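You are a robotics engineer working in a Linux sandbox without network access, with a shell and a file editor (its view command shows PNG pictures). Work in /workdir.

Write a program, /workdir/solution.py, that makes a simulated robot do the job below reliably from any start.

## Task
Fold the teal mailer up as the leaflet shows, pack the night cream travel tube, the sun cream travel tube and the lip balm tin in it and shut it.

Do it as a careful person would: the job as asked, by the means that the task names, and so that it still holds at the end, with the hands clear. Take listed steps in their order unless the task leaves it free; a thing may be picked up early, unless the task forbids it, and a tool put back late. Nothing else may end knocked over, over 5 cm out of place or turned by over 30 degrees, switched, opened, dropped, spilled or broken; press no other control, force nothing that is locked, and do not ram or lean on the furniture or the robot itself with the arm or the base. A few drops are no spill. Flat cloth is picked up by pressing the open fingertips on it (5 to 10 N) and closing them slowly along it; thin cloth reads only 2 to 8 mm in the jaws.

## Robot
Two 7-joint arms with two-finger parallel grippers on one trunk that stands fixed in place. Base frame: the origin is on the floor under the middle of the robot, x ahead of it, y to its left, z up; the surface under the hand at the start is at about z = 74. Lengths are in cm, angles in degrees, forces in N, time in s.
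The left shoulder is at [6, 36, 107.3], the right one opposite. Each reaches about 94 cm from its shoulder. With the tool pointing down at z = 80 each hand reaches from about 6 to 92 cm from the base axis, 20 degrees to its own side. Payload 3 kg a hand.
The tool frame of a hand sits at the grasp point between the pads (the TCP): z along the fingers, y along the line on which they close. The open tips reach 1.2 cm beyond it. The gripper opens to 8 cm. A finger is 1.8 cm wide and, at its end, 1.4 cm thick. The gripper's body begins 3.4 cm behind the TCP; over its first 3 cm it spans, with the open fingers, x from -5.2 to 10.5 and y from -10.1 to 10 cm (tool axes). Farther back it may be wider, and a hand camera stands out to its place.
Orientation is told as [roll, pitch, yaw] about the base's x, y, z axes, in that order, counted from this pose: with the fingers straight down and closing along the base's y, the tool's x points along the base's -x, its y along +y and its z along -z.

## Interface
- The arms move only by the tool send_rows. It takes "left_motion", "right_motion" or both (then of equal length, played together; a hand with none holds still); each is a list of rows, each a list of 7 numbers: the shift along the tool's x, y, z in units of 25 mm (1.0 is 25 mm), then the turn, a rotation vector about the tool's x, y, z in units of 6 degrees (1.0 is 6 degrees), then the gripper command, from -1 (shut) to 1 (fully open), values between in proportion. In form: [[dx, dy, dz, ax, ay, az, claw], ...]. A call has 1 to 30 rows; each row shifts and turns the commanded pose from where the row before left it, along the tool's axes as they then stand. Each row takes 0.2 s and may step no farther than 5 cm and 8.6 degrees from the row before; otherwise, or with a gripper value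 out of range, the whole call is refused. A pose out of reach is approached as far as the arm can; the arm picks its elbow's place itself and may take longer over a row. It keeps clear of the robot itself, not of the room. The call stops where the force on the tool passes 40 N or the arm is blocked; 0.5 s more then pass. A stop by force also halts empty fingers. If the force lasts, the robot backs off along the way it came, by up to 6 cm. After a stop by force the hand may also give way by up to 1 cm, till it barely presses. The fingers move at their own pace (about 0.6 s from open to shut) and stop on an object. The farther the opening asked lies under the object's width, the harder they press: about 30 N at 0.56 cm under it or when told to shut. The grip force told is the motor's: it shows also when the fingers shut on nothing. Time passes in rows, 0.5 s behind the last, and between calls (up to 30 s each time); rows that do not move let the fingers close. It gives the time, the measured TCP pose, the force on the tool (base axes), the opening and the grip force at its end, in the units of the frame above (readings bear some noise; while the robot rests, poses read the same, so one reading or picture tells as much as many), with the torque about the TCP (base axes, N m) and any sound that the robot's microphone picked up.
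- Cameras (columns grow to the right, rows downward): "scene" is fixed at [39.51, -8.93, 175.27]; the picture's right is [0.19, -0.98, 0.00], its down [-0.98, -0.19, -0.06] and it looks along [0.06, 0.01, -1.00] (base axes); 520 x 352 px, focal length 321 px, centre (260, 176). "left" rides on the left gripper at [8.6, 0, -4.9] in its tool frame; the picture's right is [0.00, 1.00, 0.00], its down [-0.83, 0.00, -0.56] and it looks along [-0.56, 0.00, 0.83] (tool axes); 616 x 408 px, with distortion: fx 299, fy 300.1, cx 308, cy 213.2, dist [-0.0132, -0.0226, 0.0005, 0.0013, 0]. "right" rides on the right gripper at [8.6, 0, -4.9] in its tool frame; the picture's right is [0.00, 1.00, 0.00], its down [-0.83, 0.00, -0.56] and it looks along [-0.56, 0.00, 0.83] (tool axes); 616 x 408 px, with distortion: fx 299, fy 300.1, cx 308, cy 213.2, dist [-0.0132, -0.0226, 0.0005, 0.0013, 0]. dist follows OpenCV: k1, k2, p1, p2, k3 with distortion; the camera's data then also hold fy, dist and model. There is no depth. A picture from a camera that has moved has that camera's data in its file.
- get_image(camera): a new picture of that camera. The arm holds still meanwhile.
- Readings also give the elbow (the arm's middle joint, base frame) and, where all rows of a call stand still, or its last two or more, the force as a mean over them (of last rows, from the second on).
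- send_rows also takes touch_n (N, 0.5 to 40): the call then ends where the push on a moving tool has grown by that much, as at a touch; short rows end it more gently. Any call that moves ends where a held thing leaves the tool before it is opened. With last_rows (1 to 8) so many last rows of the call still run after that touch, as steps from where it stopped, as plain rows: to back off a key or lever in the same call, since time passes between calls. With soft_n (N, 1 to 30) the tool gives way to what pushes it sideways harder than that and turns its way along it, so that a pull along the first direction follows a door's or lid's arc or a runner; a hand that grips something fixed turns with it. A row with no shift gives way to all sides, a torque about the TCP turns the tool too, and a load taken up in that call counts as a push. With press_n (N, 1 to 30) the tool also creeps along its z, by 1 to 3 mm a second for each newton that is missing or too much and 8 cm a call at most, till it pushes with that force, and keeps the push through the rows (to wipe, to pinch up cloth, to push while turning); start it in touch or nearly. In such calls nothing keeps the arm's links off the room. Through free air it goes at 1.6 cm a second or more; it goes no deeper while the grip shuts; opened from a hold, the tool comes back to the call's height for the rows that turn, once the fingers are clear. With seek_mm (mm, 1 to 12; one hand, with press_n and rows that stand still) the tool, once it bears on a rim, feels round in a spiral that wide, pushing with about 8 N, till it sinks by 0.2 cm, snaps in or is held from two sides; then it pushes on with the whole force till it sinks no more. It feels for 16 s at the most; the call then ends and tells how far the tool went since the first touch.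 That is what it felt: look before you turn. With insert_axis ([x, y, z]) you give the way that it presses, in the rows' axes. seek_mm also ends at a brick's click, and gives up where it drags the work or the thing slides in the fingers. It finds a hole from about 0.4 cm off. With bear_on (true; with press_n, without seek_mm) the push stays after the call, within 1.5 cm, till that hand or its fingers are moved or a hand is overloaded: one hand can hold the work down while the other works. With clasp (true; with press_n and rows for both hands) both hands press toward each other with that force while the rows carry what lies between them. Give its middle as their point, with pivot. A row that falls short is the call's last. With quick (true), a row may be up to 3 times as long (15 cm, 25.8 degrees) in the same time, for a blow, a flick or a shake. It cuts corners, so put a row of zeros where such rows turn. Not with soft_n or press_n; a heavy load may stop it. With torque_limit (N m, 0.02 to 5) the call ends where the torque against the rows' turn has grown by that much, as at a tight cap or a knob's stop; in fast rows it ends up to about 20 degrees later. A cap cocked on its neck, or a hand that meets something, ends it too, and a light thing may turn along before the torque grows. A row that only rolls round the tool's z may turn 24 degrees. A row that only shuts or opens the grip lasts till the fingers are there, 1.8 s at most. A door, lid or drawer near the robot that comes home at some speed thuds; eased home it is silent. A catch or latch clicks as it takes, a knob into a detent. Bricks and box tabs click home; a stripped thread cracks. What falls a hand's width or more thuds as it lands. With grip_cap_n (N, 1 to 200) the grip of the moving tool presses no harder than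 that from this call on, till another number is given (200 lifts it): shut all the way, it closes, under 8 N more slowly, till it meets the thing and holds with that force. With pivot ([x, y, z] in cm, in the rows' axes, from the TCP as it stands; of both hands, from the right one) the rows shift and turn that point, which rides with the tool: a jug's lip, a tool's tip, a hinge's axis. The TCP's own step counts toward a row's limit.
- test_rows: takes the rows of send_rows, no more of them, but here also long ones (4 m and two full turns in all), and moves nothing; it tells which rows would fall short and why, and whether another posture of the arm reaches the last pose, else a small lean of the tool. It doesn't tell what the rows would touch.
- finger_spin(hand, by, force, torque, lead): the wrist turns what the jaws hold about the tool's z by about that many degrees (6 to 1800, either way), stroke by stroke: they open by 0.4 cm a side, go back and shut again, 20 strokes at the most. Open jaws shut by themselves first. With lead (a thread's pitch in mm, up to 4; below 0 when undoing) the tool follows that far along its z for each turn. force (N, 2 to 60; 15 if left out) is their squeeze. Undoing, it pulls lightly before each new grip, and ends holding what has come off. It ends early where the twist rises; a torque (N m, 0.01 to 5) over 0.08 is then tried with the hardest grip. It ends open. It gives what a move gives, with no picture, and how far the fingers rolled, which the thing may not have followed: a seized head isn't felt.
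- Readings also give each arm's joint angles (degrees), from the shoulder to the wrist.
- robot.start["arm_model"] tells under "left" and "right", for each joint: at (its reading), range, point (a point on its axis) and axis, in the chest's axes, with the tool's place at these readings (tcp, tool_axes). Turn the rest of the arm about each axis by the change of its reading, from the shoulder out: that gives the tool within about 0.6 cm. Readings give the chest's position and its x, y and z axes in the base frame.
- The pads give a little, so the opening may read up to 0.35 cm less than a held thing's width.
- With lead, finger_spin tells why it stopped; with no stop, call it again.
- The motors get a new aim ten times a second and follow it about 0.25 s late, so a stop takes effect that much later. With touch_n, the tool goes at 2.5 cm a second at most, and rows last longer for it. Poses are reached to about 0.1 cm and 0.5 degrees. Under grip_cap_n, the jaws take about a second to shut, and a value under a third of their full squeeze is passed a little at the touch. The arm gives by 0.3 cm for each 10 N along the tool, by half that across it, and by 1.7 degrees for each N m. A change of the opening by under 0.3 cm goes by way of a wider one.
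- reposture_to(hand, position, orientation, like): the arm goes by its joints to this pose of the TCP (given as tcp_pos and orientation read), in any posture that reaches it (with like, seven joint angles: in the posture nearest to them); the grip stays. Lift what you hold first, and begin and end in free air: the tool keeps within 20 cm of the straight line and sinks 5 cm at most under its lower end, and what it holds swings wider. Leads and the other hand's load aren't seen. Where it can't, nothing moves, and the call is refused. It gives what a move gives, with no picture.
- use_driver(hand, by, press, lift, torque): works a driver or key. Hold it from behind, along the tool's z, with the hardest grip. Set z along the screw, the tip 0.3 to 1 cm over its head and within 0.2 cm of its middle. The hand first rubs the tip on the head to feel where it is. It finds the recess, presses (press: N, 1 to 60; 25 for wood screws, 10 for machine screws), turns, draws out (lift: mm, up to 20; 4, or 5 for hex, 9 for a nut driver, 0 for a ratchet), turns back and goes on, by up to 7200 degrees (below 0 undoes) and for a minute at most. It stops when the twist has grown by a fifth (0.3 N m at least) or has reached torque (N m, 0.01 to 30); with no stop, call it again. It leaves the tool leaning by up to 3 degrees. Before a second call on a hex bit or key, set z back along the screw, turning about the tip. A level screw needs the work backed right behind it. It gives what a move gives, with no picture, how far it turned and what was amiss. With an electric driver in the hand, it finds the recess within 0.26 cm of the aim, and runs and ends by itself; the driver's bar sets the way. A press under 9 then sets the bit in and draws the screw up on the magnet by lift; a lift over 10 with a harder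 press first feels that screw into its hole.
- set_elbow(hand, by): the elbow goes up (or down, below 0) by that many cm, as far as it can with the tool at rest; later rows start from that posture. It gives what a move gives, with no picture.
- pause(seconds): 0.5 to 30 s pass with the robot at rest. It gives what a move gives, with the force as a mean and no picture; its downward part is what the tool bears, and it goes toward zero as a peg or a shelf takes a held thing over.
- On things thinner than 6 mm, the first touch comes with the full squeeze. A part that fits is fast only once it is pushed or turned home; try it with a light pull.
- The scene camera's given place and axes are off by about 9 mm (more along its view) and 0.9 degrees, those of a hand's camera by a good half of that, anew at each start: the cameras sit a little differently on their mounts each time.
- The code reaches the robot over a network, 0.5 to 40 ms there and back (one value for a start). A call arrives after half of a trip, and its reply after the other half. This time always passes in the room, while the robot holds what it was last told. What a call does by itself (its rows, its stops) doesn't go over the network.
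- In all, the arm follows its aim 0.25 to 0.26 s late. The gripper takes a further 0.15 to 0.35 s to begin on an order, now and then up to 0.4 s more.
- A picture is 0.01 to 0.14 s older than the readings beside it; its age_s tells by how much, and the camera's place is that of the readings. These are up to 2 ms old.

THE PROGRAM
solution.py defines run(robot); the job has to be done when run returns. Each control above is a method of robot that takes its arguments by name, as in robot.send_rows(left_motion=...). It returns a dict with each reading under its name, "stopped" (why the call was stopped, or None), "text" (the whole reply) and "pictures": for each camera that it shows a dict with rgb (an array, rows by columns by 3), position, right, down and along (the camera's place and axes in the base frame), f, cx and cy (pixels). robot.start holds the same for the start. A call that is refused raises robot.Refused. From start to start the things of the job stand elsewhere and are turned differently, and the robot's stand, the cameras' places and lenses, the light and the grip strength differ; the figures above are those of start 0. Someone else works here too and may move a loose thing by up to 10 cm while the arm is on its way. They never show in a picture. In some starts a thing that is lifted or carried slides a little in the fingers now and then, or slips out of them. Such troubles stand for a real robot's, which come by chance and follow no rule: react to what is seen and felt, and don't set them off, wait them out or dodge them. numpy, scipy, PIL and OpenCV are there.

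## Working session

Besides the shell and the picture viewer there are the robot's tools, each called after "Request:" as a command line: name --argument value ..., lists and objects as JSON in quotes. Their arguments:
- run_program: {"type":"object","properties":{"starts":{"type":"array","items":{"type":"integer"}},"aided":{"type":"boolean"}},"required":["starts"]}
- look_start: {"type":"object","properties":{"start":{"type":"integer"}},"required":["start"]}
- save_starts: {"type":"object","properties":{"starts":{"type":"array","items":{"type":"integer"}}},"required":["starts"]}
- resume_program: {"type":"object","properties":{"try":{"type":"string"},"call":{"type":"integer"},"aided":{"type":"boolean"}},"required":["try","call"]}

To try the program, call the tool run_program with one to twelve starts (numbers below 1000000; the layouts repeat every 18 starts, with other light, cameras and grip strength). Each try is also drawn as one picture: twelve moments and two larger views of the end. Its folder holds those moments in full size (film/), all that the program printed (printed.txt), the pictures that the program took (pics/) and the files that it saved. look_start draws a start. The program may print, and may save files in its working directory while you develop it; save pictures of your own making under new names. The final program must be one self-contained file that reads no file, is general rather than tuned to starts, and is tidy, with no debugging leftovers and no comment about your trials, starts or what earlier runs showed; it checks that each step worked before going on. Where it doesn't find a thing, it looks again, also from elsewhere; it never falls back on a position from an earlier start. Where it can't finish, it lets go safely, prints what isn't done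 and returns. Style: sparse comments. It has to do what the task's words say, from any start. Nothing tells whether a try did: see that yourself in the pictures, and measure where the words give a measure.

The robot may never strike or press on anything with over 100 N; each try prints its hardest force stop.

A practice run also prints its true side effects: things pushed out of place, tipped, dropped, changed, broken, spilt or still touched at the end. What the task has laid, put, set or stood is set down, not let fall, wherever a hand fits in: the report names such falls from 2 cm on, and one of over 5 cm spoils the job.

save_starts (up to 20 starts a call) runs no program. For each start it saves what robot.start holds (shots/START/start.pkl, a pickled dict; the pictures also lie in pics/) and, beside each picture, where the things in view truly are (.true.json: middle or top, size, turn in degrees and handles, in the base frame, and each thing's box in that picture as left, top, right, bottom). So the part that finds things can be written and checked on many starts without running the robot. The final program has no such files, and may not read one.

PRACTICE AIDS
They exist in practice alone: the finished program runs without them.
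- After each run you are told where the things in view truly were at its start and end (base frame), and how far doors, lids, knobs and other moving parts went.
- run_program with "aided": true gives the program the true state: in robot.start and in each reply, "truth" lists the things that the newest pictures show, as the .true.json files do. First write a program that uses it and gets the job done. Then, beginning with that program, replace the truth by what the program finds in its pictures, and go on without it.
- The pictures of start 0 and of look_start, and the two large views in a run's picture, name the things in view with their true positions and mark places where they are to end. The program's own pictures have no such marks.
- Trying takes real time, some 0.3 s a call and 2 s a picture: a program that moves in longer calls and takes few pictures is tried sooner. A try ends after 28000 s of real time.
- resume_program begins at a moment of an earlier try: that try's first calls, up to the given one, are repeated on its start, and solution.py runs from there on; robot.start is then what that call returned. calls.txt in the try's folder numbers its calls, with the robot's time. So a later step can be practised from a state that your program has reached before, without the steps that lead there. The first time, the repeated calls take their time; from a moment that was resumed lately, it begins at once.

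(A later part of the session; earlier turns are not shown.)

```bash
cd /workdir && cat src/75_pack.py src/80_lid.py src/90_job.py dev/aid.py dev/common.py; cat dev/L dev/b dev/m
```

```text
# Where each item is to lie in the box, in the order of packing.
SLOTS = {'lip balm tin': (0, -2.6), 'sun cream tube': (3.8, .3), 'night cream tube': (-3.8, .3)}


def spine(name, item):
    return item.world(np.outer(np.linspace(-4, 4, 5) * (ITEMS[name][0] is TUBE), X))


def apart(a, b):
    return float(np.linalg.norm(np.atleast_2d(a)[:, None, :2] - np.atleast_2d(b)[:, :2], axis=2).min())


def grip_pose(h, name, item, others):
    """A tube is gripped near its cap, the tin so that the fingers have most room."""
    if ITEMS[name][0] is TUBE:
        middle = 180 - 76 * SIDE[h]
        return item.world((.8, 0, 1.85)), lean(level(middle + np.clip(wrap(item.yaw - middle), -155, 155)))

    def room(a):
        return min(apart([item.origin + s * 4.2 * level(a + 90) for s in (1, -1)], others), 5) - abs(a - 180) / 200

    return item.world((0, 0, 1.85)), lean(level(max((180, 140, 220, 100, 260), key=room)))


def parking_place(name, item, others, sweep, table):
    """The nearest place on the item's side where it is out of the way."""
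    side, first = np.sign(item.origin[1]), max(table.edge.origin[0] + 8, 46)
    places = np.array([(x, side * y, table.z) for x in np.arange(first, 70) for y in np.arange(37, 54)])
    costs = [norm(p - item.origin) + 9 * max(7 - room, 0) + 9 * max(33 - apart(p, sweep), 0)
             + 9 * max(9 - apart(spine(name, Frame(p, 180)), others), 0) + .5 * abs(p[0] - 56)
             for p, room in zip(places, table.room(places, standing=True))]
    return Frame(places[np.argmin(costs)], 180)


def lid_point(along, deep, angle):
    """A place on the lid, seen from the side; angle counts from upright."""
    return vec(0, 5.65, 5.65) + along * vec(0, -sin(angle), cos(angle)) - deep * vec(0, cos(angle), sin(angle))


def fold_wing(H, h, box):
    """The hand reaches in from the side, sweeps the wing round and pinches it flat against the lid."""
    s = -SIDE[h]

    def pose(x, y, width=3.4, z=12.4):
        return box.put((s * x, y, z), lean(s * X, 72), width, LEAD + vec(0, width / 2 * s, 0))

    sweep = [(8.2 + 3.6 * cos(w) + .15 * sin(w), 6.9 - 3.6 * sin(w) + .15 * cos(w)) for w in (0, 20, 40, 60, 80)]
    H.go(h, pose(18, 10, z=18), pose(15, 10), pose(11.8, 10))
    H.go(h, *[pose(x, y) for x, y in [*sweep, (8.3, 2.8), (7.4, 2.5), (5.4, 2.5)]], step=1.2)
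    H.go(h, pose(5.4, 3.9, 2.2), step=.4)
    H.go(h, pose(5.4, 5.65, 0), step=.4)
    H.stay(h, 5)
    st(H, 'wing pinched', box)  #DBG
    H.go(h, pose(5.4, 3.2), step=.4)
    H.go(h, pose(6, 2.8), pose(13, 2.8), pose(18, 2.8, z=18), step=1.5)


def fold_tuck(H, box):
    """The right hand grips the tuck by its corner, creases it and brings the lid halfway down."""
    def pose(lid, fold, width=0, back=0):
        turn, R = rot(X, lid + fold), lean(X, 68)
        return box.put(lid_point(10.95, 0, lid) + turn @ (vec(5.6, 0, 2.1) - back * R[:, 2]), turn @ R, width)

    lid, fold = (box.angle(name) * (box.angle(name) > 8) for name in ('lid', 'tuck'))
    H.go('right', pose(lid, fold, 5, 9), pose(lid, fold, 5))
    H.stay('right', 4, 0)
    H.press('right', 5, 5)
    st(H, 'tuck held', box, ['right'])  #DBG
    way = ((0, 26), (0, 52), (2, 76), (10, 55), (20, 42), (30, 36), (40, 32), (48, 28))
    H.go('right', *[pose(a, b) for a, b in way if a > lid or fold == 0], step=1, turn=5)
    st(H, 'tuck carried', box, ['right'])  #DBG


def shut_lid(H, box, held):
    """The left hand backs the box and presses the lid, while a right finger steers the tuck in behind the front wall."""
    def press(angle, back=0):
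        slope = 90 - angle + np.degrees(np.arcsin((.15 - .2 * cos(angle) + 1.3 * sin(angle)) / 8))
        return box.put(vec(-1, 5.85, 4.35) + back * vec(0, .65, .76), rot(X, -slope) @ lean(-X, 12), 8, TIP + 4 * Y)

    def push(angle, fold, radius, off=0):
        p = lid_point(10.95 + radius * cos(fold) + (.15 + off) * sin(fold), radius * sin(fold) - (.15 + off) * cos(fold), angle)
        return box.put(p + np.interp(angle, [58, 68], [.35, 0]) * Y, lean(-Y, np.interp(angle + fold, [110, 170], [10, 35])), 0, LEAD)

    H.go('left', press(50, 8), press(50, 2))
    H.go('left', press(52), step=1)
    st(H, 'lid met', box)  #DBG
    if held:
        H.stay('right', 3, 4)
        H.away({'right': Z - 9 * H.aim['right'][1][:, 2]})
    H.go('left', press(58), step=1)
    H.go('right', box.put((14, -14, 20), lean(X, 10), 0), box.put((0, -14, 18), lean(-Y, 10), 0), push(58, 35, 3.5, 2))
    H.go('right', *[push(58, fold, r) for fold, r in ((50, 3.5), (65, 3.5), (80, 3.5), (95, 3.3), (116, 3.2))], step=1)
    st(H, 'tuck pushed', box)  #DBG
    for angle, fold, r in ((63, 115, 3), (68, 111, 2.6), (73, 107, 2.2)):
        H.move({'right': [push(angle, fold, r)], 'left': [press(angle)]}, step=1)
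        st(H, 'down', box)  #DBG
    H.away({'right': box.R @ vec(0, -5, 3)})
    H.go('left', press(80), press(86), press(91), step=.5, turn=3)
    st(H, 'shut', box)  #DBG
    H.go('left', press(91, 6))


def ears(s):
    return [('back ear', s), ('front ear', s)]


def side(s):
    return [('outer', s), ('top', s), ('inner', s)]


class Job:
    # Poses for a round of pictures: x, y to the hand's side, height, heading of the camera, lean.
    ROUND = ((44, 21, 34, 180, 0), (55, 25, 30, 90, 0), (58, 21, 30, 0, 0), (55, 22, 19, 90, -22), (52, 30, 17, 90, 20))

    def __init__(self, robot):
        self.H = Hands(robot)
        self.fixes = {h: np.zeros(7) for h in SIDE}
        self.box, self.table, self.z = None, None, 74.0
        self.guesses, self.creases = [], []
        self.items, self.packed = {}, set()
        self.left_to_do = ['folding the mailer', *(f'packing the {name}' for name in SLOTS), 'shutting the lid']

    def snap(self, h):
        return View(h, self.H.call('get_image', camera=h)['pictures'][h], self.H.width(h), self.fixes[h])

    def pictures(self, x, y, z, swing, tilt, middle=0):
        """Takes a picture with each hand, from poses that mirror each other."""
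        poses = {h: (vec(x, middle + y * s, self.z + z), lean(level(s * swing), tilt)) for h, s in SIDE.items()}
        self.H.move({h: [(*pose, None), (*pose, 8)] for h, pose in poses.items()}, miss=np.inf)
        if swing == 90 and not tilt:
            for h, pose in poses.items():
                self.H.straighten(h, *pose)
        return [self.snap(h) for h in SIDE]

    def survey(self):
        """Finds the blank, and by it the errors of the hand cameras; then the table and the items."""
        views = self.pictures(*self.ROUND[0])
        for pose in self.ROUND[1:3] + (None,):
            box = locate(views, search(views, Frame((60, 0, self.z), 0), 27, range(-180, 180, 10), 3))
            if box.misfit < .1:
                break
            if pose is None:
                raise GiveUp('the blank was not found')
            views += self.pictures(*pose)
        for pose in self.ROUND[len(views) // 2:]:
            views += self.pictures(*pose, np.clip(box.world(MIDDLE)[1], -8, 8))
        box = refine(views, box, fixes=[*self.fixes.values()], widths=(12, 8, 5, 3, 2, 1.2, .8, .8), height=1)
        self.items = {name: item for name in SLOTS if (item := find_item(views, name, box.origin[2]))}
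        self.z = self.feel_table(box, Table(views, box, self.items.values()))
        self.box = refine(views, box.moved((self.z - box.origin[2]) * Z), fixes=[*self.fixes.values()], widths=(3, 2, 1.2, .8, .8))
        self.items = {name: item for name in SLOTS if (item := find_item(views, name, self.z))}
        self.table = Table(views, self.box, self.items.values())
        self.home = Frame((max(54, self.table.edge.origin[0] + 9), 0, self.z), -90)
        log('survey z %.2f vision %.2f edge' % (self.z, box.origin[2]), self.table.edge.origin[0], self.table.edge.yaw, self.box.fit)  #DBG
        report(self, 'survey')  #DBG

    def feel_table(self, box, table):
        taken = np.vstack([*spots(box, BORDERS), *spots(box, FACES), *(spine(*named) for named in self.items.items())])
        places = [vec(x, y, table.z) for x in range(46, 68, 2) for y in range(18, 50, 2)]
        p = max(places, key=lambda p: min(apart(p, taken) - 3, table.room(p, standing=True)[0], 7) - abs(p[1] - 30) / 50)
        self.H.go('left', *[(p + z * Z, lean(Y), 0) for z in (14, 2.1)])
        self.H.press('left', 5, 12)
        z, force = self.H.point('left')[2], self.H.force('left')[2]
        self.H.away({'left': 16 * Z})
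        return z if force > 2.5 and abs(z - table.z) < .8 else table.z

    def expect(self, *outcomes, also=()):
        """Notes what the next action should do to the creases, the likeliest outcome first."""
        self.guesses = [self.box.bent(angles) for angles in (*outcomes, {})]
        self.creases = list(dict.fromkeys([*outcomes[0], *also]))

    def look(self):
        """Finds the mailer and the angles of the creases that were worked on."""
        guesses, self.guesses = self.guesses or [self.box], []
        x, y, _ = guesses[0].world((0, 3, 0))
        views = self.pictures(np.clip(x - 6, 46, 62), 26, 30, 90, 0, np.clip(y, -10, 10))
        for pose in (self.ROUND[0], self.ROUND[2], None):
            self.box = best_fit(views, guesses, self.creases)
            report(self, 'look')  #DBG
            if self.box.misfit < .06:
                return
            if pose:
                views += self.pictures(*pose)
                guesses += [search(views, self.box, 21, range(-180, 180, 12), 3)]
        raise GiveUp('the mailer does not look as it should')

    def draw_back(self):
        """Lets go and takes both hands out of the box."""
        H = self.H
        for h in SIDE:
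            H.aim[h] = H.pose(h)
            if H.aim[h][0][2] < self.z + 25:
                try:
                    H.away({h: .3 * Z})
                    H.stay(h, 3, min(H.width(h) + 2, 8))
                    H.away({h: -8 * H.aim[h][1][:, 2]}, step=1)
                    H.away({h: max(self.z + 24 - H.aim[h][0][2], 1) * Z}, step=2)
                except Trouble as trouble:
                    print(f'The {h} hand is hindered: {trouble}')

    def until(self, what, done, act, tries=3):
        """Acts and looks until the check holds."""
        for _ in range(tries):
            if done():
                return
            log('==', what, 't=%.0f' % self.H.read['time_s'])  #DBG
            try:
                act()
                self.look()
            except Trouble as trouble:
                print(f'Trouble with {what}: {trouble}')
                log('!! trouble', str(trouble)[:150]); st(self.H, 'trouble', self.box)  #DBG
                self.draw_back()
                self.look()
        if not done():
            raise GiveUp(f'{what} did not succeed')

    def is_at(self, goal, reach, turn):
        miss = abs(goal.local(self.box.origin))
        return bool((miss[:2] < reach).all() and abs(wrap(self.box.yaw - goal.yaw)) < turn)

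    def locked(self, s):
        return self.box.angle(('outer', s)) > 78 and sum(map(self.box.angle, side(s))) > 235

    def bring(self, goal, reach=(2.5, 2), turn=5):
        def act():
            self.guesses = [Frame(goal.origin, goal.yaw, self.box.angles), self.box]
            drag(self.H, self.box, goal, not self.locked(1))

        self.until('moving the mailer', lambda: self.is_at(goal, reach, turn), act)

    def find(self, name, views=()):
        """Looks for an item in these pictures, then from all round."""
        item = find_item(views, name, self.z)
        for pose in ((55, 25, 30, 90, 0), (44, 36, 32, 180, 0), (64, 36, 30, 0, 0), (44, 16, 34, 180, 0), (55, 44, 32, 90, -12)):
            if item is None:
                self.draw_back()
                item = find_item(self.pictures(*pose), name, self.z)
        if item is None:
            raise GiveUp(f'the {name} was not found')
        self.items[name] = item
        report_item(self, name)  #DBG
        return item

    def others(self, name):
        return np.vstack([99 * Y, *(spine(other, item) for other, item in self.items.items() if other not in {name, *self.packed})])

    def pick(self, name):
        """Grips an item after a last look from above; gives the hand and where the item lies in the tool frame."""
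        H, item = self.H, self.items.get(name) or self.find(name)
        for _ in range(4):
            h = 'left' if item.origin[1] > 0 else 'right'
            p, R = grip_pose(h, name, item, self.others(name))
            H.go(h, *[(p + 13 * Z, R, 7)] * 2)
            before, item = item, self.find(name, [self.snap(h)])
            if norm(item.origin - before.origin) < 2.5 and norm(H.aim[h][0] - p) < 14:
                break
        p, R = grip_pose(h, name, item, self.others(name))
        H.go(h, (p + 3 * Z, R, 7))
        if not H.go(h, (p, R, 7), step=.5, touch_n=6):
            raise Trouble(f'a finger came down on the {name}')
        H.stay(h, 5, 0)
        held(self, h, name, 'gripped')  #DBG
        self.check_grip(h, name)
        return h, R.T @ (item.origin - H.pose(h)[0]) * (1, 0, 1)

    def check_grip(self, h, name):
        if abs(self.H.width(h) - ITEMS[name][2]) > .7:
            raise Trouble(f'the {name} is not in the fingers')

    def park(self, name, sweep):
        H = self.H
        h, inside = self.pick(name)
        item, others = self.items[name], self.others(name)
        place, R = parking_place(name, item, others, sweep, self.table), lean(-X)
        up = (1 if apart(np.linspace(item.origin, place.origin, 20), others) > 10 else 3.2) * Z
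        p = place.origin - R @ inside
        H.go(h, (H.aim[h][0] + up, H.aim[h][1], 0), (p + up, R, 0), (p + .1 * Z, R, 0), step=2)
        held(self, h, name, 'parked')  #DBG
        self.check_grip(h, name)
        H.stay(h, 3, 7)
        H.go(h, *[(p + 13 * Z, R, 7)] * 2)
        self.find(name, [self.snap(h)])

    def clear_items(self, goal):
        for name in SLOTS:
            if name not in self.items:
                self.find(name)
        sweep = np.linspace(self.box.world(MIDDLE), goal.world(MIDDLE), 8)
        for name in sorted(SLOTS, key=lambda name: -abs(self.items[name].origin[1])):
            self.until(f'clearing the {name} away', lambda: abs(self.items[name].origin[1]) > 35.5 and apart(self.items[name].origin, sweep) > 31.5,
                       lambda: self.park(name, sweep), 4)

    def push_to(self, goal):
        def stroke():
            to, places = plan_push(self.box, goal, self.table)
            log('   push to', to.origin, to.yaw, places)  #DBG
            self.guesses = [between(self.box, to, t).bent(self.box.angles) for t in (1, .5, 0)]
            push_blank(self.H, self.box, to, places)

        self.until('pushing the blank to the table edge', lambda: self.is_at(goal, (2.5, .6), 4), stroke, 12)

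    def fold_walls(self):
        edge = self.table.edge
        at_front, at_back = Frame(edge.world((8.6, 0, 0)), edge.yaw - 90), Frame(edge.world((17.5, 8, 0)), edge.yaw + 140)

        def front():
            self.push_to(at_front)
            self.expect({'front': 70})
            fold_front(self.H, self.box)

        def back():
            self.bring(at_back, (1.2, 1.2), 3)
            self.expect({'back': 63}, also=['front', 'lid'])
            fold_back(self.H, self.box)

        self.clear_items(at_front)
        self.until('the front wall', lambda: self.box.angle('front') > 55, front)
        self.until('the back wall', lambda: self.box.angle('back') > 48, back)

    def fold_ears(self, h):
        s = -SIDE[h]

        def act():
            self.bring(self.home)
            self.expect(dict.fromkeys(ears(s), 74), also=['front', 'back'])
            hold_front(self.H, OTHER[h], self.box, -5 * s)
            for name, way in zip(ears(s), (back_ear_way, front_ear_way)):
                if self.box.angle(name) < 55:
                    self.H.go(h, *way(self.box, s), step=1.5)
                    st(self.H, name[0], self.box, [h])  #DBG
            self.H.away({h: self.box.R @ vec(10 * s, 0, 8)})
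            release_front(self.H, OTHER[h], self.box, True)

        self.until(f'the {h} ears', lambda: min(map(self.box.angle, ears(s))) > 55, act)

    def fold_sides(self):
        H = self.H

        def rolled(s):
            self.expect(dict.fromkeys(['front', 'back', *ears(s), *side(s)], 89), dict(zip(side(s), (50, 40, 40))), also=ears(-s))

        def loosen():
            self.bring(self.home)
            self.expect({('outer', 1): 45}, also=['front', 'back'])
            hold_front(H, 'left', self.box, -5)
            lift_side(H, 'right', self.box)
            H.go('right', *raise_way(self.box, 1, (75, 60, 45, 38)), across(self.box, 1, 21, -1.5, 12, 20, 0, 1.4))
            release_front(H, 'left', self.box, True)

        def first():
            self.until('loosening the right side', lambda: self.box.angle(('outer', 1)) > 32, loosen)
            self.bring(self.home)
            rolled(1)
            hold_front(H, 'right', self.box, 0, tilt=0)
            brace(H, self.box)
            release_front(H, 'right', self.box, False)
            raise_side(H, 'right', self.box)
            roll_side(H, 'right', self.box)
            H.away({'left': 1.5 * Z})
            H.away({'left': self.box.R @ vec(-8, 0, 6)})

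        def second():
            self.bring(self.home)
            rolled(-1)
            hold_front(H, 'right', self.box, 5)
            (raise_side if self.box.angle(('outer', -1)) > 32 else lift_side)(H, 'left', self.box)
            roll_side(H, 'left', self.box)
            release_front(H, 'right', self.box, False)

        self.until('the right side wall', lambda: self.locked(1), first)
        self.until('the left side wall', lambda: self.locked(-1), second)

    def pack(self, name):
        H, (x, y), R = self.H, SLOTS[name], lean(-Y, 3)
        self.bring(self.home)
        self.creases = ['lid']
        h, inside = self.pick(name)
        box, outside = self.box, -SIDE[h] * 23
        floor = 2.63 - inside[2]

        def pose(x, y, z, width=0):
            return box.put((x, y, z), R, width, inside)

        H.go(h, (H.aim[h][0] + (1.2 if apart(np.linspace(self.items[name].origin, box.world((outside, -2, 0)), 20), self.others(name)) > 10 else 3.2) * Z, H.aim[h][1], 0))
        H.go(h, pose(outside, -2, max(box.local(H.point(h, inside))[2], 1.2)), step=2)
        held(self, h, name, 'beside')  #DBG
        self.check_grip(h, name)
        H.go(h, pose(outside * .8, -2, 7.3), pose(x, min(y, -1), 7.3), pose(x, y, 6.3), step=2)
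        held(self, h, name, 'above')  #DBG
        self.check_grip(h, name)
        for shift in (0, .6, -.6, None):
            if shift is None:
                raise Trouble(f'the {name} does not go in')
            H.go(h, pose(x, y + shift, 6.3))
            if H.go(h, pose(x, y + shift, floor), step=.5, touch_n=6) or box.local(H.point(h, inside))[2] < floor + .6:
                break
            H.away({h: (6.3 - box.local(H.point(h, inside))[2]) * Z})
        held(self, h, name, 'in')  #DBG
        self.check_grip(h, name)
        H.stay(h, 3, H.width(h) + .9)
        H.go(h, *[box.put((x, min(y - 1.3, -1), 12), R)] * 2)
        self.snap(h)
        held(self, h, name, 'left')  #DBG
        self.packed.add(name)

    def fold_wing(self, h):
        wing = 'wing', -SIDE[h]

        def act():
            self.bring(self.home)
            self.expect({wing: 96}, also=['lid'])
            hold_front(self.H, OTHER[h], self.box, .5 * SIDE[h], 6, 2.7)
            fold_wing(self.H, h, self.box)
            self.H.go(h, self.box.put((-26 * SIDE[h], -4, 29), lean(-SIDE[h] * X)))
            release_front(self.H, OTHER[h], self.box, False)

        self.until(f'the {h} wing', lambda: self.box.angle(wing) > 86, act)

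    def shut(self):
        def act():
            self.bring(self.home, (2.5, 1.2), 4)
            self.expect({'lid': 90, 'tuck': 90}, {'lid': 47, 'tuck': 45}, {'lid': 20, 'tuck': 40})
            upright = self.box.angle('lid') < 36
            if upright:
                fold_tuck(self.H, self.box)
            shut_lid(self.H, self.box.moved(self.box.R @ Y * .3 * upright), upright)

        self.until('the lid', lambda: self.box.angle('lid') > 84, act, 4)

    def work(self):
        self.survey()
        self.fold_walls()
        for h in SIDE:
            self.fold_ears(h)
        self.fold_sides()
        self.left_to_do.pop(0)
        for name in SLOTS:
            self.until(f'packing the {name}', lambda: name in self.packed, lambda: self.pack(name), 4)
            self.left_to_do.pop(0)
        for h in SIDE:
            self.fold_wing(h)
        self.shut()


def run(robot):
    job = Job(robot)
    try:
        job.work()
        print('The mailer is folded, packed and shut.')
        log('DONE t=%.0f' % job.H.read['time_s'])  #DBG
    except (GiveUp, Trouble) as reason:
        log('GIVE UP', reason)  #DBG
        job.draw_back()
        print(f'Stopped: {reason}. Not done: {", ".join(job.left_to_do)}.')
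# ---- development aids
np.set_printoptions(precision=2, suppress=True, linewidth=200)
N0 = 0; Hands.n = 0
LOG = open('log.txt', 'w')
def log(*a): print(*a, file=LOG, flush=True)
SHORT = {'front wall':'F','back wall':'B','lid':'L','tuck flap':'T','left front ear':'lfe','right front ear':'rfe','left back ear':'lbe','right back ear':'rbe',
 'left outer wall':'lo','left wall top':'lt','left inner wall':'li','right outer wall':'ro','right wall top':'rt','right inner wall':'ri','left lid wing':'lw','right lid wing':'rw'}
def things(H):
    t = H.read.get('truth') or []
    if isinstance(t, dict): t = t.get('things', t)
    return {x['name']: x for x in t}
def true_box(H):
    m = things(H)['teal mailer']; return Frame([*m['centre'][:2], 74.0], m['yaw'])
def st(H, tag='', M=None, show=('left', 'right'), pt=TIP):
    t = things(H); out = f"[{getattr(H,'n',N0)}] {tag}"
    M = M or Frame([0, 0, 74], 0)
    for h in show:
        out += f" {h[0]}:{np.round(M.local(H.point(h, pt)),1)} f{np.round(H.force(h)@M.R,1)} w{H.width(h):.1f}"
    if 'teal mailer' in t: m = t['teal mailer']; out += f" M{m['centre']},{m['yaw']:.1f},{m['tilt']:.0f}"
    out += ' ' + ' '.join(f"{v}={t['teal mailer '+k]['now']:.0f}" for k, v in SHORT.items() if 'teal mailer '+k in t and abs(t['teal mailer '+k]['now']) > 1.5)
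    log(out)
ARM={'left': {'at': [6.18, -19.6, 7.76, 139.62, 3.01, 59.86, 12.01], 'point': [[6.0, 36.0, 0.0], [6.0, 36.0, 0.0], [-4.54, 37.14, 29.77], [3.0, 35.21, 32.51], [39.43, 27.03, 20.35], [39.43, 27.03, 20.35], [48.04, 25.2, 9.65]], 'axis': [[0.0, 0.0, -1.0], [0.1077, 0.9942, 0.0], [0.3336, -0.0361, -0.942], [0.2331, 0.9714, 0.0453], [-0.8459, 0.1796, 0.5023], [0.2076, 0.9782, -0.0001], [0.0002, 0.0, 1.0]]}, 'right': {'at': [7.69, -3.58, 4.97, 124.08, 0.36, 59.49, 12.44], 'point': [[6.0, -36.0, 0.0], [6.0, -36.0, 0.0], [4.04, -36.26, 31.54], [12.08, -34.46, 32.05], [48.46, -26.36, 19.66], [48.46, -26.36, 19.66], [57.05, -24.46, 8.96]], 'axis': [[0.0, 0.0, 1.0], [-0.1338, 0.991, 0.0], [-0.0619, -0.0084, 0.9981], [-0.219, 0.9757, -0.0054], [0.8412, 0.186, -0.5078], [-0.2159, 0.9764, 0.0], [-0.0001, 0.0, -1.0]]}}
def spheres(H,h):
    m=ARM[h]; q=np.array(H.read[h+'_joint angles'])-m['at']; R=np.eye(3); t=np.zeros(3); P=[];A=[]
    for a,p,d in zip(np.array(m['axis']),np.array(m['point']),q):
        P.append(R@p+t+[0,0,107.3]); A.append(R@a); T=rot(a,d); R,t=R@T,t+R@(p-T@p)
    w=P[5]; inn=-SIDE[h]*A[5]; back=unit(P[3]-w); p,Rt=H.pose(h); up=-Rt[:,2]; f=p+10*up
    S=[('l5',w+7.2*inn,5.8),('l6',w-1*inn,5.2),('l6',f+10.7*up+1*up,4.8),('l6',f+14.5*up,4.5),('l7',f+4*up,4.6),('elb',P[3],7.5)]
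    S+=[('fin',w+9*inn+k*back,3) for k in(6,10,14)]+[('fore',w+k*back+(3 if k<20 else 0)*inn,5.5) for k in(18,24,30)]
    S+=[('body',p+Rt@[0,y,z],2.6) for y in(-7.8,-4,0,4,7.8) for z in(-5.8,-8)]+[('blk',p+Rt@[-3.6,0,-6.5],2),('cam',p+Rt@[8.7,0,-5.6],2.3),('cam',p+Rt@[5,0,-9],1.5)]
    S+=[('fing',p+Rt@[0,s*(H.width(h)/2+.7),z],.9) for s in(1,-1) for z in(.4,-1,-2.5)]
    return S
def gap(H):
    return min((norm(a[1]-b[1])-a[2]-b[2],a[0],b[0]) for a in spheres(H,'left') for b in spheres(H,'right'))
_call = Hands.call
def call(self, name, **args):
    r = _call(self, name, **args); self.n = getattr(self, 'n', N0) + 1
    ex = [l[:300] for l in r['text'].split('\n') if name != 'get_image' and not l.startswith(('left_', 'right_', 'time_s', 'chest', 'taken', 'stops so')) and 'joints allow' not in l and l.strip()]
    g=gap(self)
    if g[0]<2 and name!='get_image': ex.append('ARMS gap %.1f %s %s'%g)
    if ex: log(f'  ({self.n})', ' | '.join(ex))
    return r
Hands.call = call
TN={'lip balm tin':'lip balm tin','sun cream tube':'sun cream travel tube','night cream tube':'night cream travel tube'}
def tname(n):
    if isinstance(n,str): return {'front':'front wall','back':'back wall','lid':'lid','tuck':'tuck flap'}[n]
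    return ('right ' if n[1]>0 else 'left ')+{'outer':'outer wall','top':'wall top','inner':'inner wall','wing':'lid wing'}.get(n[0],n[0])
def report(J,tag):
    b=J.box; t=things(J.H); out=f"[{J.H.n}] {tag} {b.origin[:2].round(1)} {b.yaw:.1f} fit{b.fit:.2f} mis{getattr(b,'misfit',0):.3f}"
    if 'teal mailer' in t:
        m=t['teal mailer']; out+=f" err{(b.origin-m['centre'])[:2].round(1)} {wrap(b.yaw-m['yaw']):.1f}"+(f" TILT{m['tilt']}" if m['tilt']>1 else '')
    for n in J.creases: out+=f" {SHORT[tname(n)]}={b.angle(n):.0f}/{t.get('teal mailer '+tname(n),{}).get('now',np.nan):.0f}"
    log(out)
    import pickle; J.looks=getattr(J,'looks',[])+[dict(n=J.H.n,origin=b.origin,yaw=b.yaw,angles=b.angles,creases=J.creases,truth=t)]
    pickle.dump(dict(fixes=J.fixes,looks=J.looks,z=J.z,items={n:(i.origin,i.yaw) for n,i in J.items.items()},packed=J.packed,edge=J.table.edge.origin),open('state.pkl','wb'))
def report_item(J,name):
    i=J.items[name]; t=things(J.H).get(TN[name]); out=f"[{J.H.n}] {name[:5]} at {i.origin[:2].round(1)} {i.yaw:.0f} like{i.likeness:.2f}"
    if t: out+=f" err{i.local([*t['centre'][:2],0])[:2].round(1)}"+(f" {wrap(i.yaw-t['yaw']+90):.0f}" if 'tube' in name else '')
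    log(out)
def held(J,h,name,tag):
    H=J.H
    if tag in ('gripped','above'): J.snap(h)
    t=things(H).get(TN[name]); p,R=H.pose(h); out=f"[{H.n}] {name[:5]} {tag} w{H.width(h):.2f} fz{H.force(h)[2]:.1f}"
    if t: out+=f" inhand{(R.T@(t['centre']-p)).round(1)} tilt{t['tilt']:.0f}"+(f" box{J.box.local(t['centre']).round(1)}" if tag in('in','left') else '')
    log(out)
#!/bin/bash
# dev/L RUN START [grep pattern] [width]
for d in /workdir/runs/$1_start${2:-*}/; do echo "## $(basename $d) $(tail -1 $d/calls.txt)"; cat $d/log.txt | sed 's/np.float64//g; s/array//g; s/the force on the tool passed its limit/FORCE/; s/ (the readings are from after the stop); the commanded pose is now the measured one//; s/hand out of reach, approached as far as the arm can: row[0-9, ]*/SHORT/; s/ (1 is at the shoulder)//; s/  */ /g; s/\[ /[/g; s/ \]/]/g' | sed -E "${Q:+s, [lr]([fb]e|[oti])=[0-9]+( |$),\2,g; s, [lr]([fb]e|[oti])=[0-9]+( |$),\2,g}" | grep -E "${3:-.}" | cut -c1-${4:-240}; grep -A12 Traceback $d/printed.txt | tail -6; done
#!/bin/bash
cd /workdir; cat src/*.py dev/aid.py dev/common.py ${1:-dev/t.py} > solution.py; python3 -m py_compile solution.py
#!/usr/bin/env python3
import sys,glob,os,cv2,numpy as np
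a=sys.argv[1:]
d=sorted(glob.glob('/workdir/runs/*/'),key=os.path.getmtime)[-1]
if a and a[0].startswith('r='): d=sorted(glob.glob('/workdir/runs/'+a.pop(0)[2:]+'*/'))[-1]
fs=sorted(glob.glob(d+'pics/*.png'))
fs=[f for f in fs if not os.path.basename(f).startswith('000')]
if a and a[0].startswith('c='): c=a.pop(0)[2:]; fs=[f for f in fs if c in os.path.basename(f)]
if a and a[0].startswith('f='): d2=a.pop(0)[2:]; fs=sorted(glob.glob(d+d2))
if a: fs=eval('fs['+a[0]+']') if ':' in a[0] else [fs[int(i)] for i in a[0].split(',')]
ims=[]
for f in fs:
    im=cv2.imread(f)
    if 'scene' not in f and '/pics/' in f: im=im[::-1,::-1]
    im=cv2.resize(im,(616,408)); cv2.putText(im,os.path.basename(f)[:-4],(5,400),0,.6,(0,0,255),2); ims.append(im)
n=len(ims); c=1 if n==1 else 2 if n in(2,4) else 3 if n<=9 else 4
while len(ims)%c: ims.append(np.zeros_like(ims[0]))
o=np.vstack([np.hstack(ims[i:i+c]) for i in range(0,len(ims),c)])
W=int(a[1]) if len(a)>1 else 1400
if o.shape[1]>W: o=cv2.resize(o,None,fx=W/o.shape[1],fy=W/o.shape[1],interpolation=cv2.INTER_AREA)
cv2.imwrite('/workdir/pics/m.png',o)
```

```bash
cd /workdir; Q=1 dev/L 052 3 . 200 | head -150
```

```text
## 052_start3 305 640.2 s get_image
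survey z 74.00 vision 74.15 edge 35.625 0.0 0.9897959183673469
[18] survey [56.1 -6.1] -8.2 fit0.99 mis0.000 err[0.1 0.1] -0.2
== clearing the night cream tube away t=32
[20] night at [53.8 35.5] -160 like0.91 err[0.5 -0.] 0
[24] night gripped w2.89 fz0.5 inhand[-0.4 -0. 1.1] tilt98
[25] night parked w2.89 fz-0.2 inhand[-0.4 0. 1.] tilt98
[28] night at [55. 37.1] -178 like0.91 err[0.5 -0.1] 0
[31] look [56.1 -6.1] -8.2 fit1.00 mis0.002 err[0.1 0.1] -0.2
== clearing the sun cream tube away t=54
[33] sun c at [51.2 -25.4] 145 like0.88 err[0.7 -0.1] 1
[37] sun c gripped w2.91 fz-0.4 inhand[-0.1 0. 1.1] tilt98
[38] sun c parked w2.91 fz0.2 inhand[-0.2 0. 1.2] tilt97
[41] sun c at [58.8 -37.2] 179 like0.88 err[0.6 -0.1] -0
[44] look [56.1 -6.1] -8.2 fit1.00 mis0.003 err[0.1 0.1] -0.2
== the front wall t=74
== pushing the blank to the table edge t=74
 push to [51.8 -2.72 74.] -68.20599903375901 {'left': (-7.7, 24.4, 180, 180), 'right': (14.2, -8.4, 0, 0)}
[59] look [52.3 -2.5] -68.1 fit1.00 mis0.002 err[0.2 0.] -0.1
== pushing the blank to the table edge t=100
 push to [44.23 0. 74.] -90.0 {'left': (-10.9, 20.5, 111, 111), 'right': (14.2, -8.4, 0, 0)}
[72] look [44.1 0.3] -88.1 fit1.00 mis0.003 err[0.1 0.1] -0.1
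[75] under l:[-0.1 0.5 0.8] f[-3.1 -4.9 15.2] w8.0 r:[-0. -11. -2.3] f[0.1 1. 0.9] w4.0 M[44.0, 0.2, 74.1],-88.0,0 
[76] front over l:[-0.1 0.7 0.8] f[-0.1 0.1 16.] w8.0 r:[-0.1 -3.1 2.9] f[0.3 -1.4 4.9] w4.0 M[44.1, 0.1, 74.1],-88.0,0 F=134
[81] look [44.2 0.2] -87.8 fit1.00 mis0.003 err[0.1 0.] 0.2 F=69/nan
== the back wall t=148
== moving the mailer t=148
[86] dragged r:[-0. -5.9 2.9] f[-0.6 1.5 6.3] w0.2 M[53.2, 8.2, 74.2],140.0,0 F=90
 (89) ARMS gap 0.7 blk l5
[93] look [53.5 8.8] 139.2 fit0.99 mis0.002 err[0.1 0.1] 0.2 F=60/59
[96] under l:[14. -1.5 0.7] f[-0.1 1.1 13.1] w3.5 r:[4.5 26.6 -2.6] f[0.3 0.8 0.1] w0.0 M[53.4, 8.7, 74.2],139.0,0 F=59
 (97) ARMS gap 1.6 l6 body
 (98) right SHORT(row 4: the arm would meet the other arm; short by 0.6 cm and 2.0 degrees) | ARMS gap -0.5 l6 l5
!! trouble a pose was out of reach
[98] trouble l:[14. -1.5 0.7] f[0.6 1.1 13.7] w3.5 r:[4.5 -0.4 9.7] f[0.7 1. 0.8] w0.0 M[53.4, 8.7, 74.2],139.0,0 F=59 B=121 L=6
 (99) ARMS gap -0.5 l6 l5
 (100) ARMS gap -0.6 l6 l5
 (101) ARMS gap 0.4 l6 l5
 (102) ARMS gap -0.2 body l5
 (103) ARMS gap -0.1 body l5
 (104) ARMS gap -0.2 body l5
 (106) ARMS gap 2.0 l5 l5
[110] look [59.3 13.1] 129.0 fit0.93 mis0.005 err[0.2 0.1] 0.0 B=64/nan F=60/59 L=4/1
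== the left ears t=219
== moving the mailer t=219
 (113) stopped in row 1 (right hand): FORCE at 40 N
!! trouble stopped in row 1 (right hand): FORCE at 40 N (the readings are from after the stop); the commanded pose is now the me
[113] trouble l:[23.4 -1.9 28.7] f[-0.3 -0.9 -0.1] w8.0 r:[0.1 -5.6 3.2] f[1.3 0.5 0.] w0.3 M[59.1, 13.2, 74.2],129.0,0 F=90 B=62
[120] look [58.9 13.] 129.4 fit0.95 mis0.004 err[0.1 0.1] 0.4 B=61/62 F=69/68 L=2/-0
== moving the mailer t=244
[125] dragged r:[0. -5.5 3.1] f[0.2 -1.4 6.4] w0.3 M[54.2, 0.0, 74.1],-90.0,0 F=90 B=60
[132] look [54.5 0.1] -90.0 fit0.99 mis0.004 err[0.2 0.1] 0.0 B=59/nan F=69/nan L=1/nan
[136] hold r:[5. -5.6 3.2] f[-1.3 -2.4 11.] w0.3 M[54.5, 0.0, 74.2],-90.0,0 F=90 B=60
[138] back ear l:[-8. 2.4 8.9] f[-1. -0.5 0.5] w4.0 M[54.5, 0.0, 74.2],-90.0,0 F=90 B=59
[140] front ear l:[-11.8 -2.3 10.] f[-0.3 0.8 -0.3] w0.0 M[54.5, 0.0, 74.2],-90.0,0 F=90 B=59
[148] look [54.5 -0.] -89.9 fit0.99 mis0.004 err[0.2 -0.] 0.1 lbe=75/67 lfe=76/76 F=69/nan B=59/nan
== the right ears t=315
[152] hold l:[-5. -5.7 3.2] f[1.6 -0.8 8.5] w0.3 M[54.4, 0.1, 74.2],-90.0,0 F=90 B=59
[154] back ear r:[8. 2.5 9.] f[-0.4 -0.5 0.] w4.0 M[54.5, 0.2, 74.2],-90.0,0 F=90 B=58
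[156] front ear r:[11.7 -2.4 10.] f[0.6 0.4 -0.3] w0.0 M[54.5, 0.2, 74.1],-90.0,0 F=90 B=58 rbe=67
[164] look [54.4 0.2] -89.9 fit0.99 mis0.004 err[0.1 0.1] 0.1 rbe=72/67 rfe=76/76 F=69/nan B=57/nan
== the right side wall t=357
== loosening the right side t=357
[168] hold l:[-5. -5.6 3.3] f[-0.1 0. 10.4] w0.3 M[54.4, 0.2, 74.1],-90.0,0 F=90 B=59 rbe=67
[174] lifted l:[-5. -5.4 3.3] f[-0.7 2.1 7.1] w0.3 r:[10.8 -1.5 10.2] f[1.6 -0.2 0.3] w0.0 M[54.8, 0.2, 74.2],-89.0,0 F=89 rbe=84
[182] look [54.6 0.2] -89.6 fit0.98 mis0.004 err[0.1 0.] 0.4 ro=38/35 F=69/nan B=58/nan
[186] hold r:[-0. -5.6 3.1] f[1.2 0.1 10.5] w0.3 M[54.6, 0.3, 74.1],-90.0,0 F=90 B=59 rbe=67
[189] touch l:[-8.5 3.2 6.6] f[-0.8 0.3 5.1] w6.8 M[54.7, 0.3, 74.1],-90.0,0 F=90 B=58 ro=30
[194] braced l:[-8.5 0.1 6.1] f[-1.5 2.5 16.4] w6.8 r:[-0. -5.6 3.1] f[0.4 -0.7 10.7] w0.3 M[54.6, 0.3, 74.1],-90.0,0 F=90 B=87 rbe=65
[199] raised l:[-8.4 0.1 6.1] f[-1.2 0.7 16.7] w6.8 r:[10.8 -1.5 9.9] f[-0.3 -0.3 -0.1] w0.0 M[54.6, 0.3, 74.1],-90.0,0 rbe=65
[200] rolled l:[-8.4 0.1 6.1] f[-1.3 0. 16.2] w6.8 r:[7.9 -1.5 1.6] f[0.3 0.1 -0.1] w4.0 M[54.6, 0.3, 74.1],-90.0,0 F=90 rbe=65
[202] pinched l:[-8.4 0.1 6.] f[-1.2 1.3 16.7] w6.8 r:[8.9 -1.4 1.6] f[-3.4 -0.8 0.7] w0.2 M[54.6, 0.3, 74.1],-90.0,0 F=90 rbe=66
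[204] seated l:[-8.4 0.2 6.] f[0.3 3. 14.9] w6.7 r:[9.1 -1.3 0.5] f[2.4 0.5 13.2] w2.0 M[54.6, 0.3, 74.1],-90.0,0 F=92 rbe=66
[211] look [54.7 0.4] -89.4 fit0.98 mis0.004 err[0.1 0.1] 0.6 F=69/nan B=65/nan rbe=71/66 rfe=77/76 ro=25/17 rt=-6/4 ri=-5/1 lbe=74/66 lfe=76/74
== the right side wall t=450
== loosening the right side t=450
[215] hold l:[-4.9 -5.3 2.9] f[-0.3 -2.1 11.5] w0.3 M[55.0, 0.4, 74.2],-89.0,0 F=90 B=63 ro=12
[221] lifted l:[-5.1 -5.4 2.9] f[1.4 2.3 9.4] w0.3 r:[10.6 -1.4 9.9] f[1. 0.7 -0.7] w0.0 M[55.1, 0.5, 74.2],-89.0,0 F=89 rbe=86
[229] look [54.8 0.5] -89.1 fit0.96 mis0.004 err[0.1 0.] -0.1 ro=44/36 F=69/nan B=59/nan
[233] hold r:[-0.2 -5.5 3.1] f[0.5 -1.5 12.] w0.2 M[55.0, 0.7, 74.1],-89.0,0 F=90 B=60 rbe=67
[236] touch l:[-8.6 3.3 6.5] f[-1.2 0. 5.7] w6.8 M[55.0, 0.7, 74.1],-89.0,0 F=90 B=59 ro=31
[241] braced l:[-8.5 0.2 6.1] f[-0.4 4.2 15.9] w6.7 r:[-0.2 -5.5 3.] f[0.3 -1.2 10.7] w0.2 M[54.9, 0.7, 74.1],-89.0,0 F=90 B=90 rbe=64
[246] raised l:[-8.5 0.1 6.] f[0.8 2. 16.9] w6.8 r:[10.6 -1.3 10.] f[-0.2 0.2 0.3] w0.0 M[54.9, 0.7, 74.2],-89.0,0 rbe=64
[247] rolled l:[-8.5 0.1 6.] f[-0.9 2. 17.2] w6.8 r:[7.9 -1.5 1.8] f[-0.3 -0.5 1.] w4.0 M[54.9, 0.7, 74.1],-89.0,0 F=90 rbe=65
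[249] pinched l:[-8.5 0.1 6.] f[-1.4 1.7 16.] w6.8 r:[8.9 -1.4 1.7] f[-2.4 0.2 1.] w0.2 M[54.9, 0.7, 74.1],-89.0,0 F=90 rbe=65
[251] seated l:[-8.5 0.2 6.] f[0.3 4.5 15.] w6.7 r:[8.9 -1.2 0.5] f[0.4 -1.2 11.4] w1.9 M[54.9, 0.7, 74.1],-89.0,0 F=92 rbe=65
[258] look [55. 0.8] -88.6 fit0.98 mis0.004 err[0.1 0.1] 0.4 F=70/nan B=65/nan rbe=71/65 rfe=78/76 ro=28/16 rt=-10/4 ri=-8/1 lbe=75/67 lfe=76/72
== the right side wall t=544
== loosening the right side t=544
[262] hold l:[-5.1 -5.5 3.] f[0.8 1.9 7.4] w0.3 M[55.2, 0.9, 74.2],-89.0,0 F=89 B=63 ro=15
[268] lifted l:[-5.2 -5.3 2.9] f[0.7 2.5 9.] w0.3 r:[10.5 -1.4 10.2] f[0.9 -0.1 -0.3] w0.0 M[55.4, 0.9, 74.2],-89.0,0 F=89 rbe=86
[275] look [55.1 0.9] -88.7 fit0.94 mis0.005 err[0.1 0.] 0.3 ro=49/37 F=69/nan B=59/nan
[279] hold r:[-0.1 -5.5 3.] f[1.6 -0.3 11.2] w0.3 M[55.4, 0.9, 74.1],-89.0,0 F=89 B=59 rbe=67
[282] touch l:[-8.3 3.4 6.6] f[-1. 0.1 6.] w6.8 M[55.3, 0.9, 74.1],-89.0,0 F=89 B=58 ro=32
[287] braced l:[-8.5 0.1 6.] f[-1.7 3.2 15.] w6.8 r:[-0.1 -5.5 3.] f[1.7 -1.3 13.7] w0.3 M[55.3, 0.9, 74.1],-89.0,0 F=89 B=89 rbe=65
[292] raised l:[-8.4 0.1 6.] f[-0.2 0.6 14.7] w6.8 r:[10.6 -1.5 10.1] f[1.1 1.4 -1.2] w0.0 M[55.3, 0.9, 74.1],-89.0,0 rbe=65
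 (293) stopped in row 14 (right hand): FORCE at 52 N
!! trouble stopped in row 14 (right hand): FORCE at 52 N (the readings are from after the stop); the commanded pose is now the m
[293] trouble l:[-8.5 0.3 6.2] f[0. 0.6 5.] w6.8 r:[7.6 -1. 4.6] f[-0.7 2. 1.3] w4.0 M[55.2, 0.9, 74.1],-89.0,0 F=91 rbe=65
[305] look [55.3 1.] -89.2 fit0.96 mis0.004 err[0.1 0.1] -0.2 F=69/nan B=65/nan rbe=71/65 rfe=78/69 ro=27/15 rt=-12/4 ri=-9/1 lbe=73/55 lfe=76/69
GIVE UP the right side wall did not succeed
```

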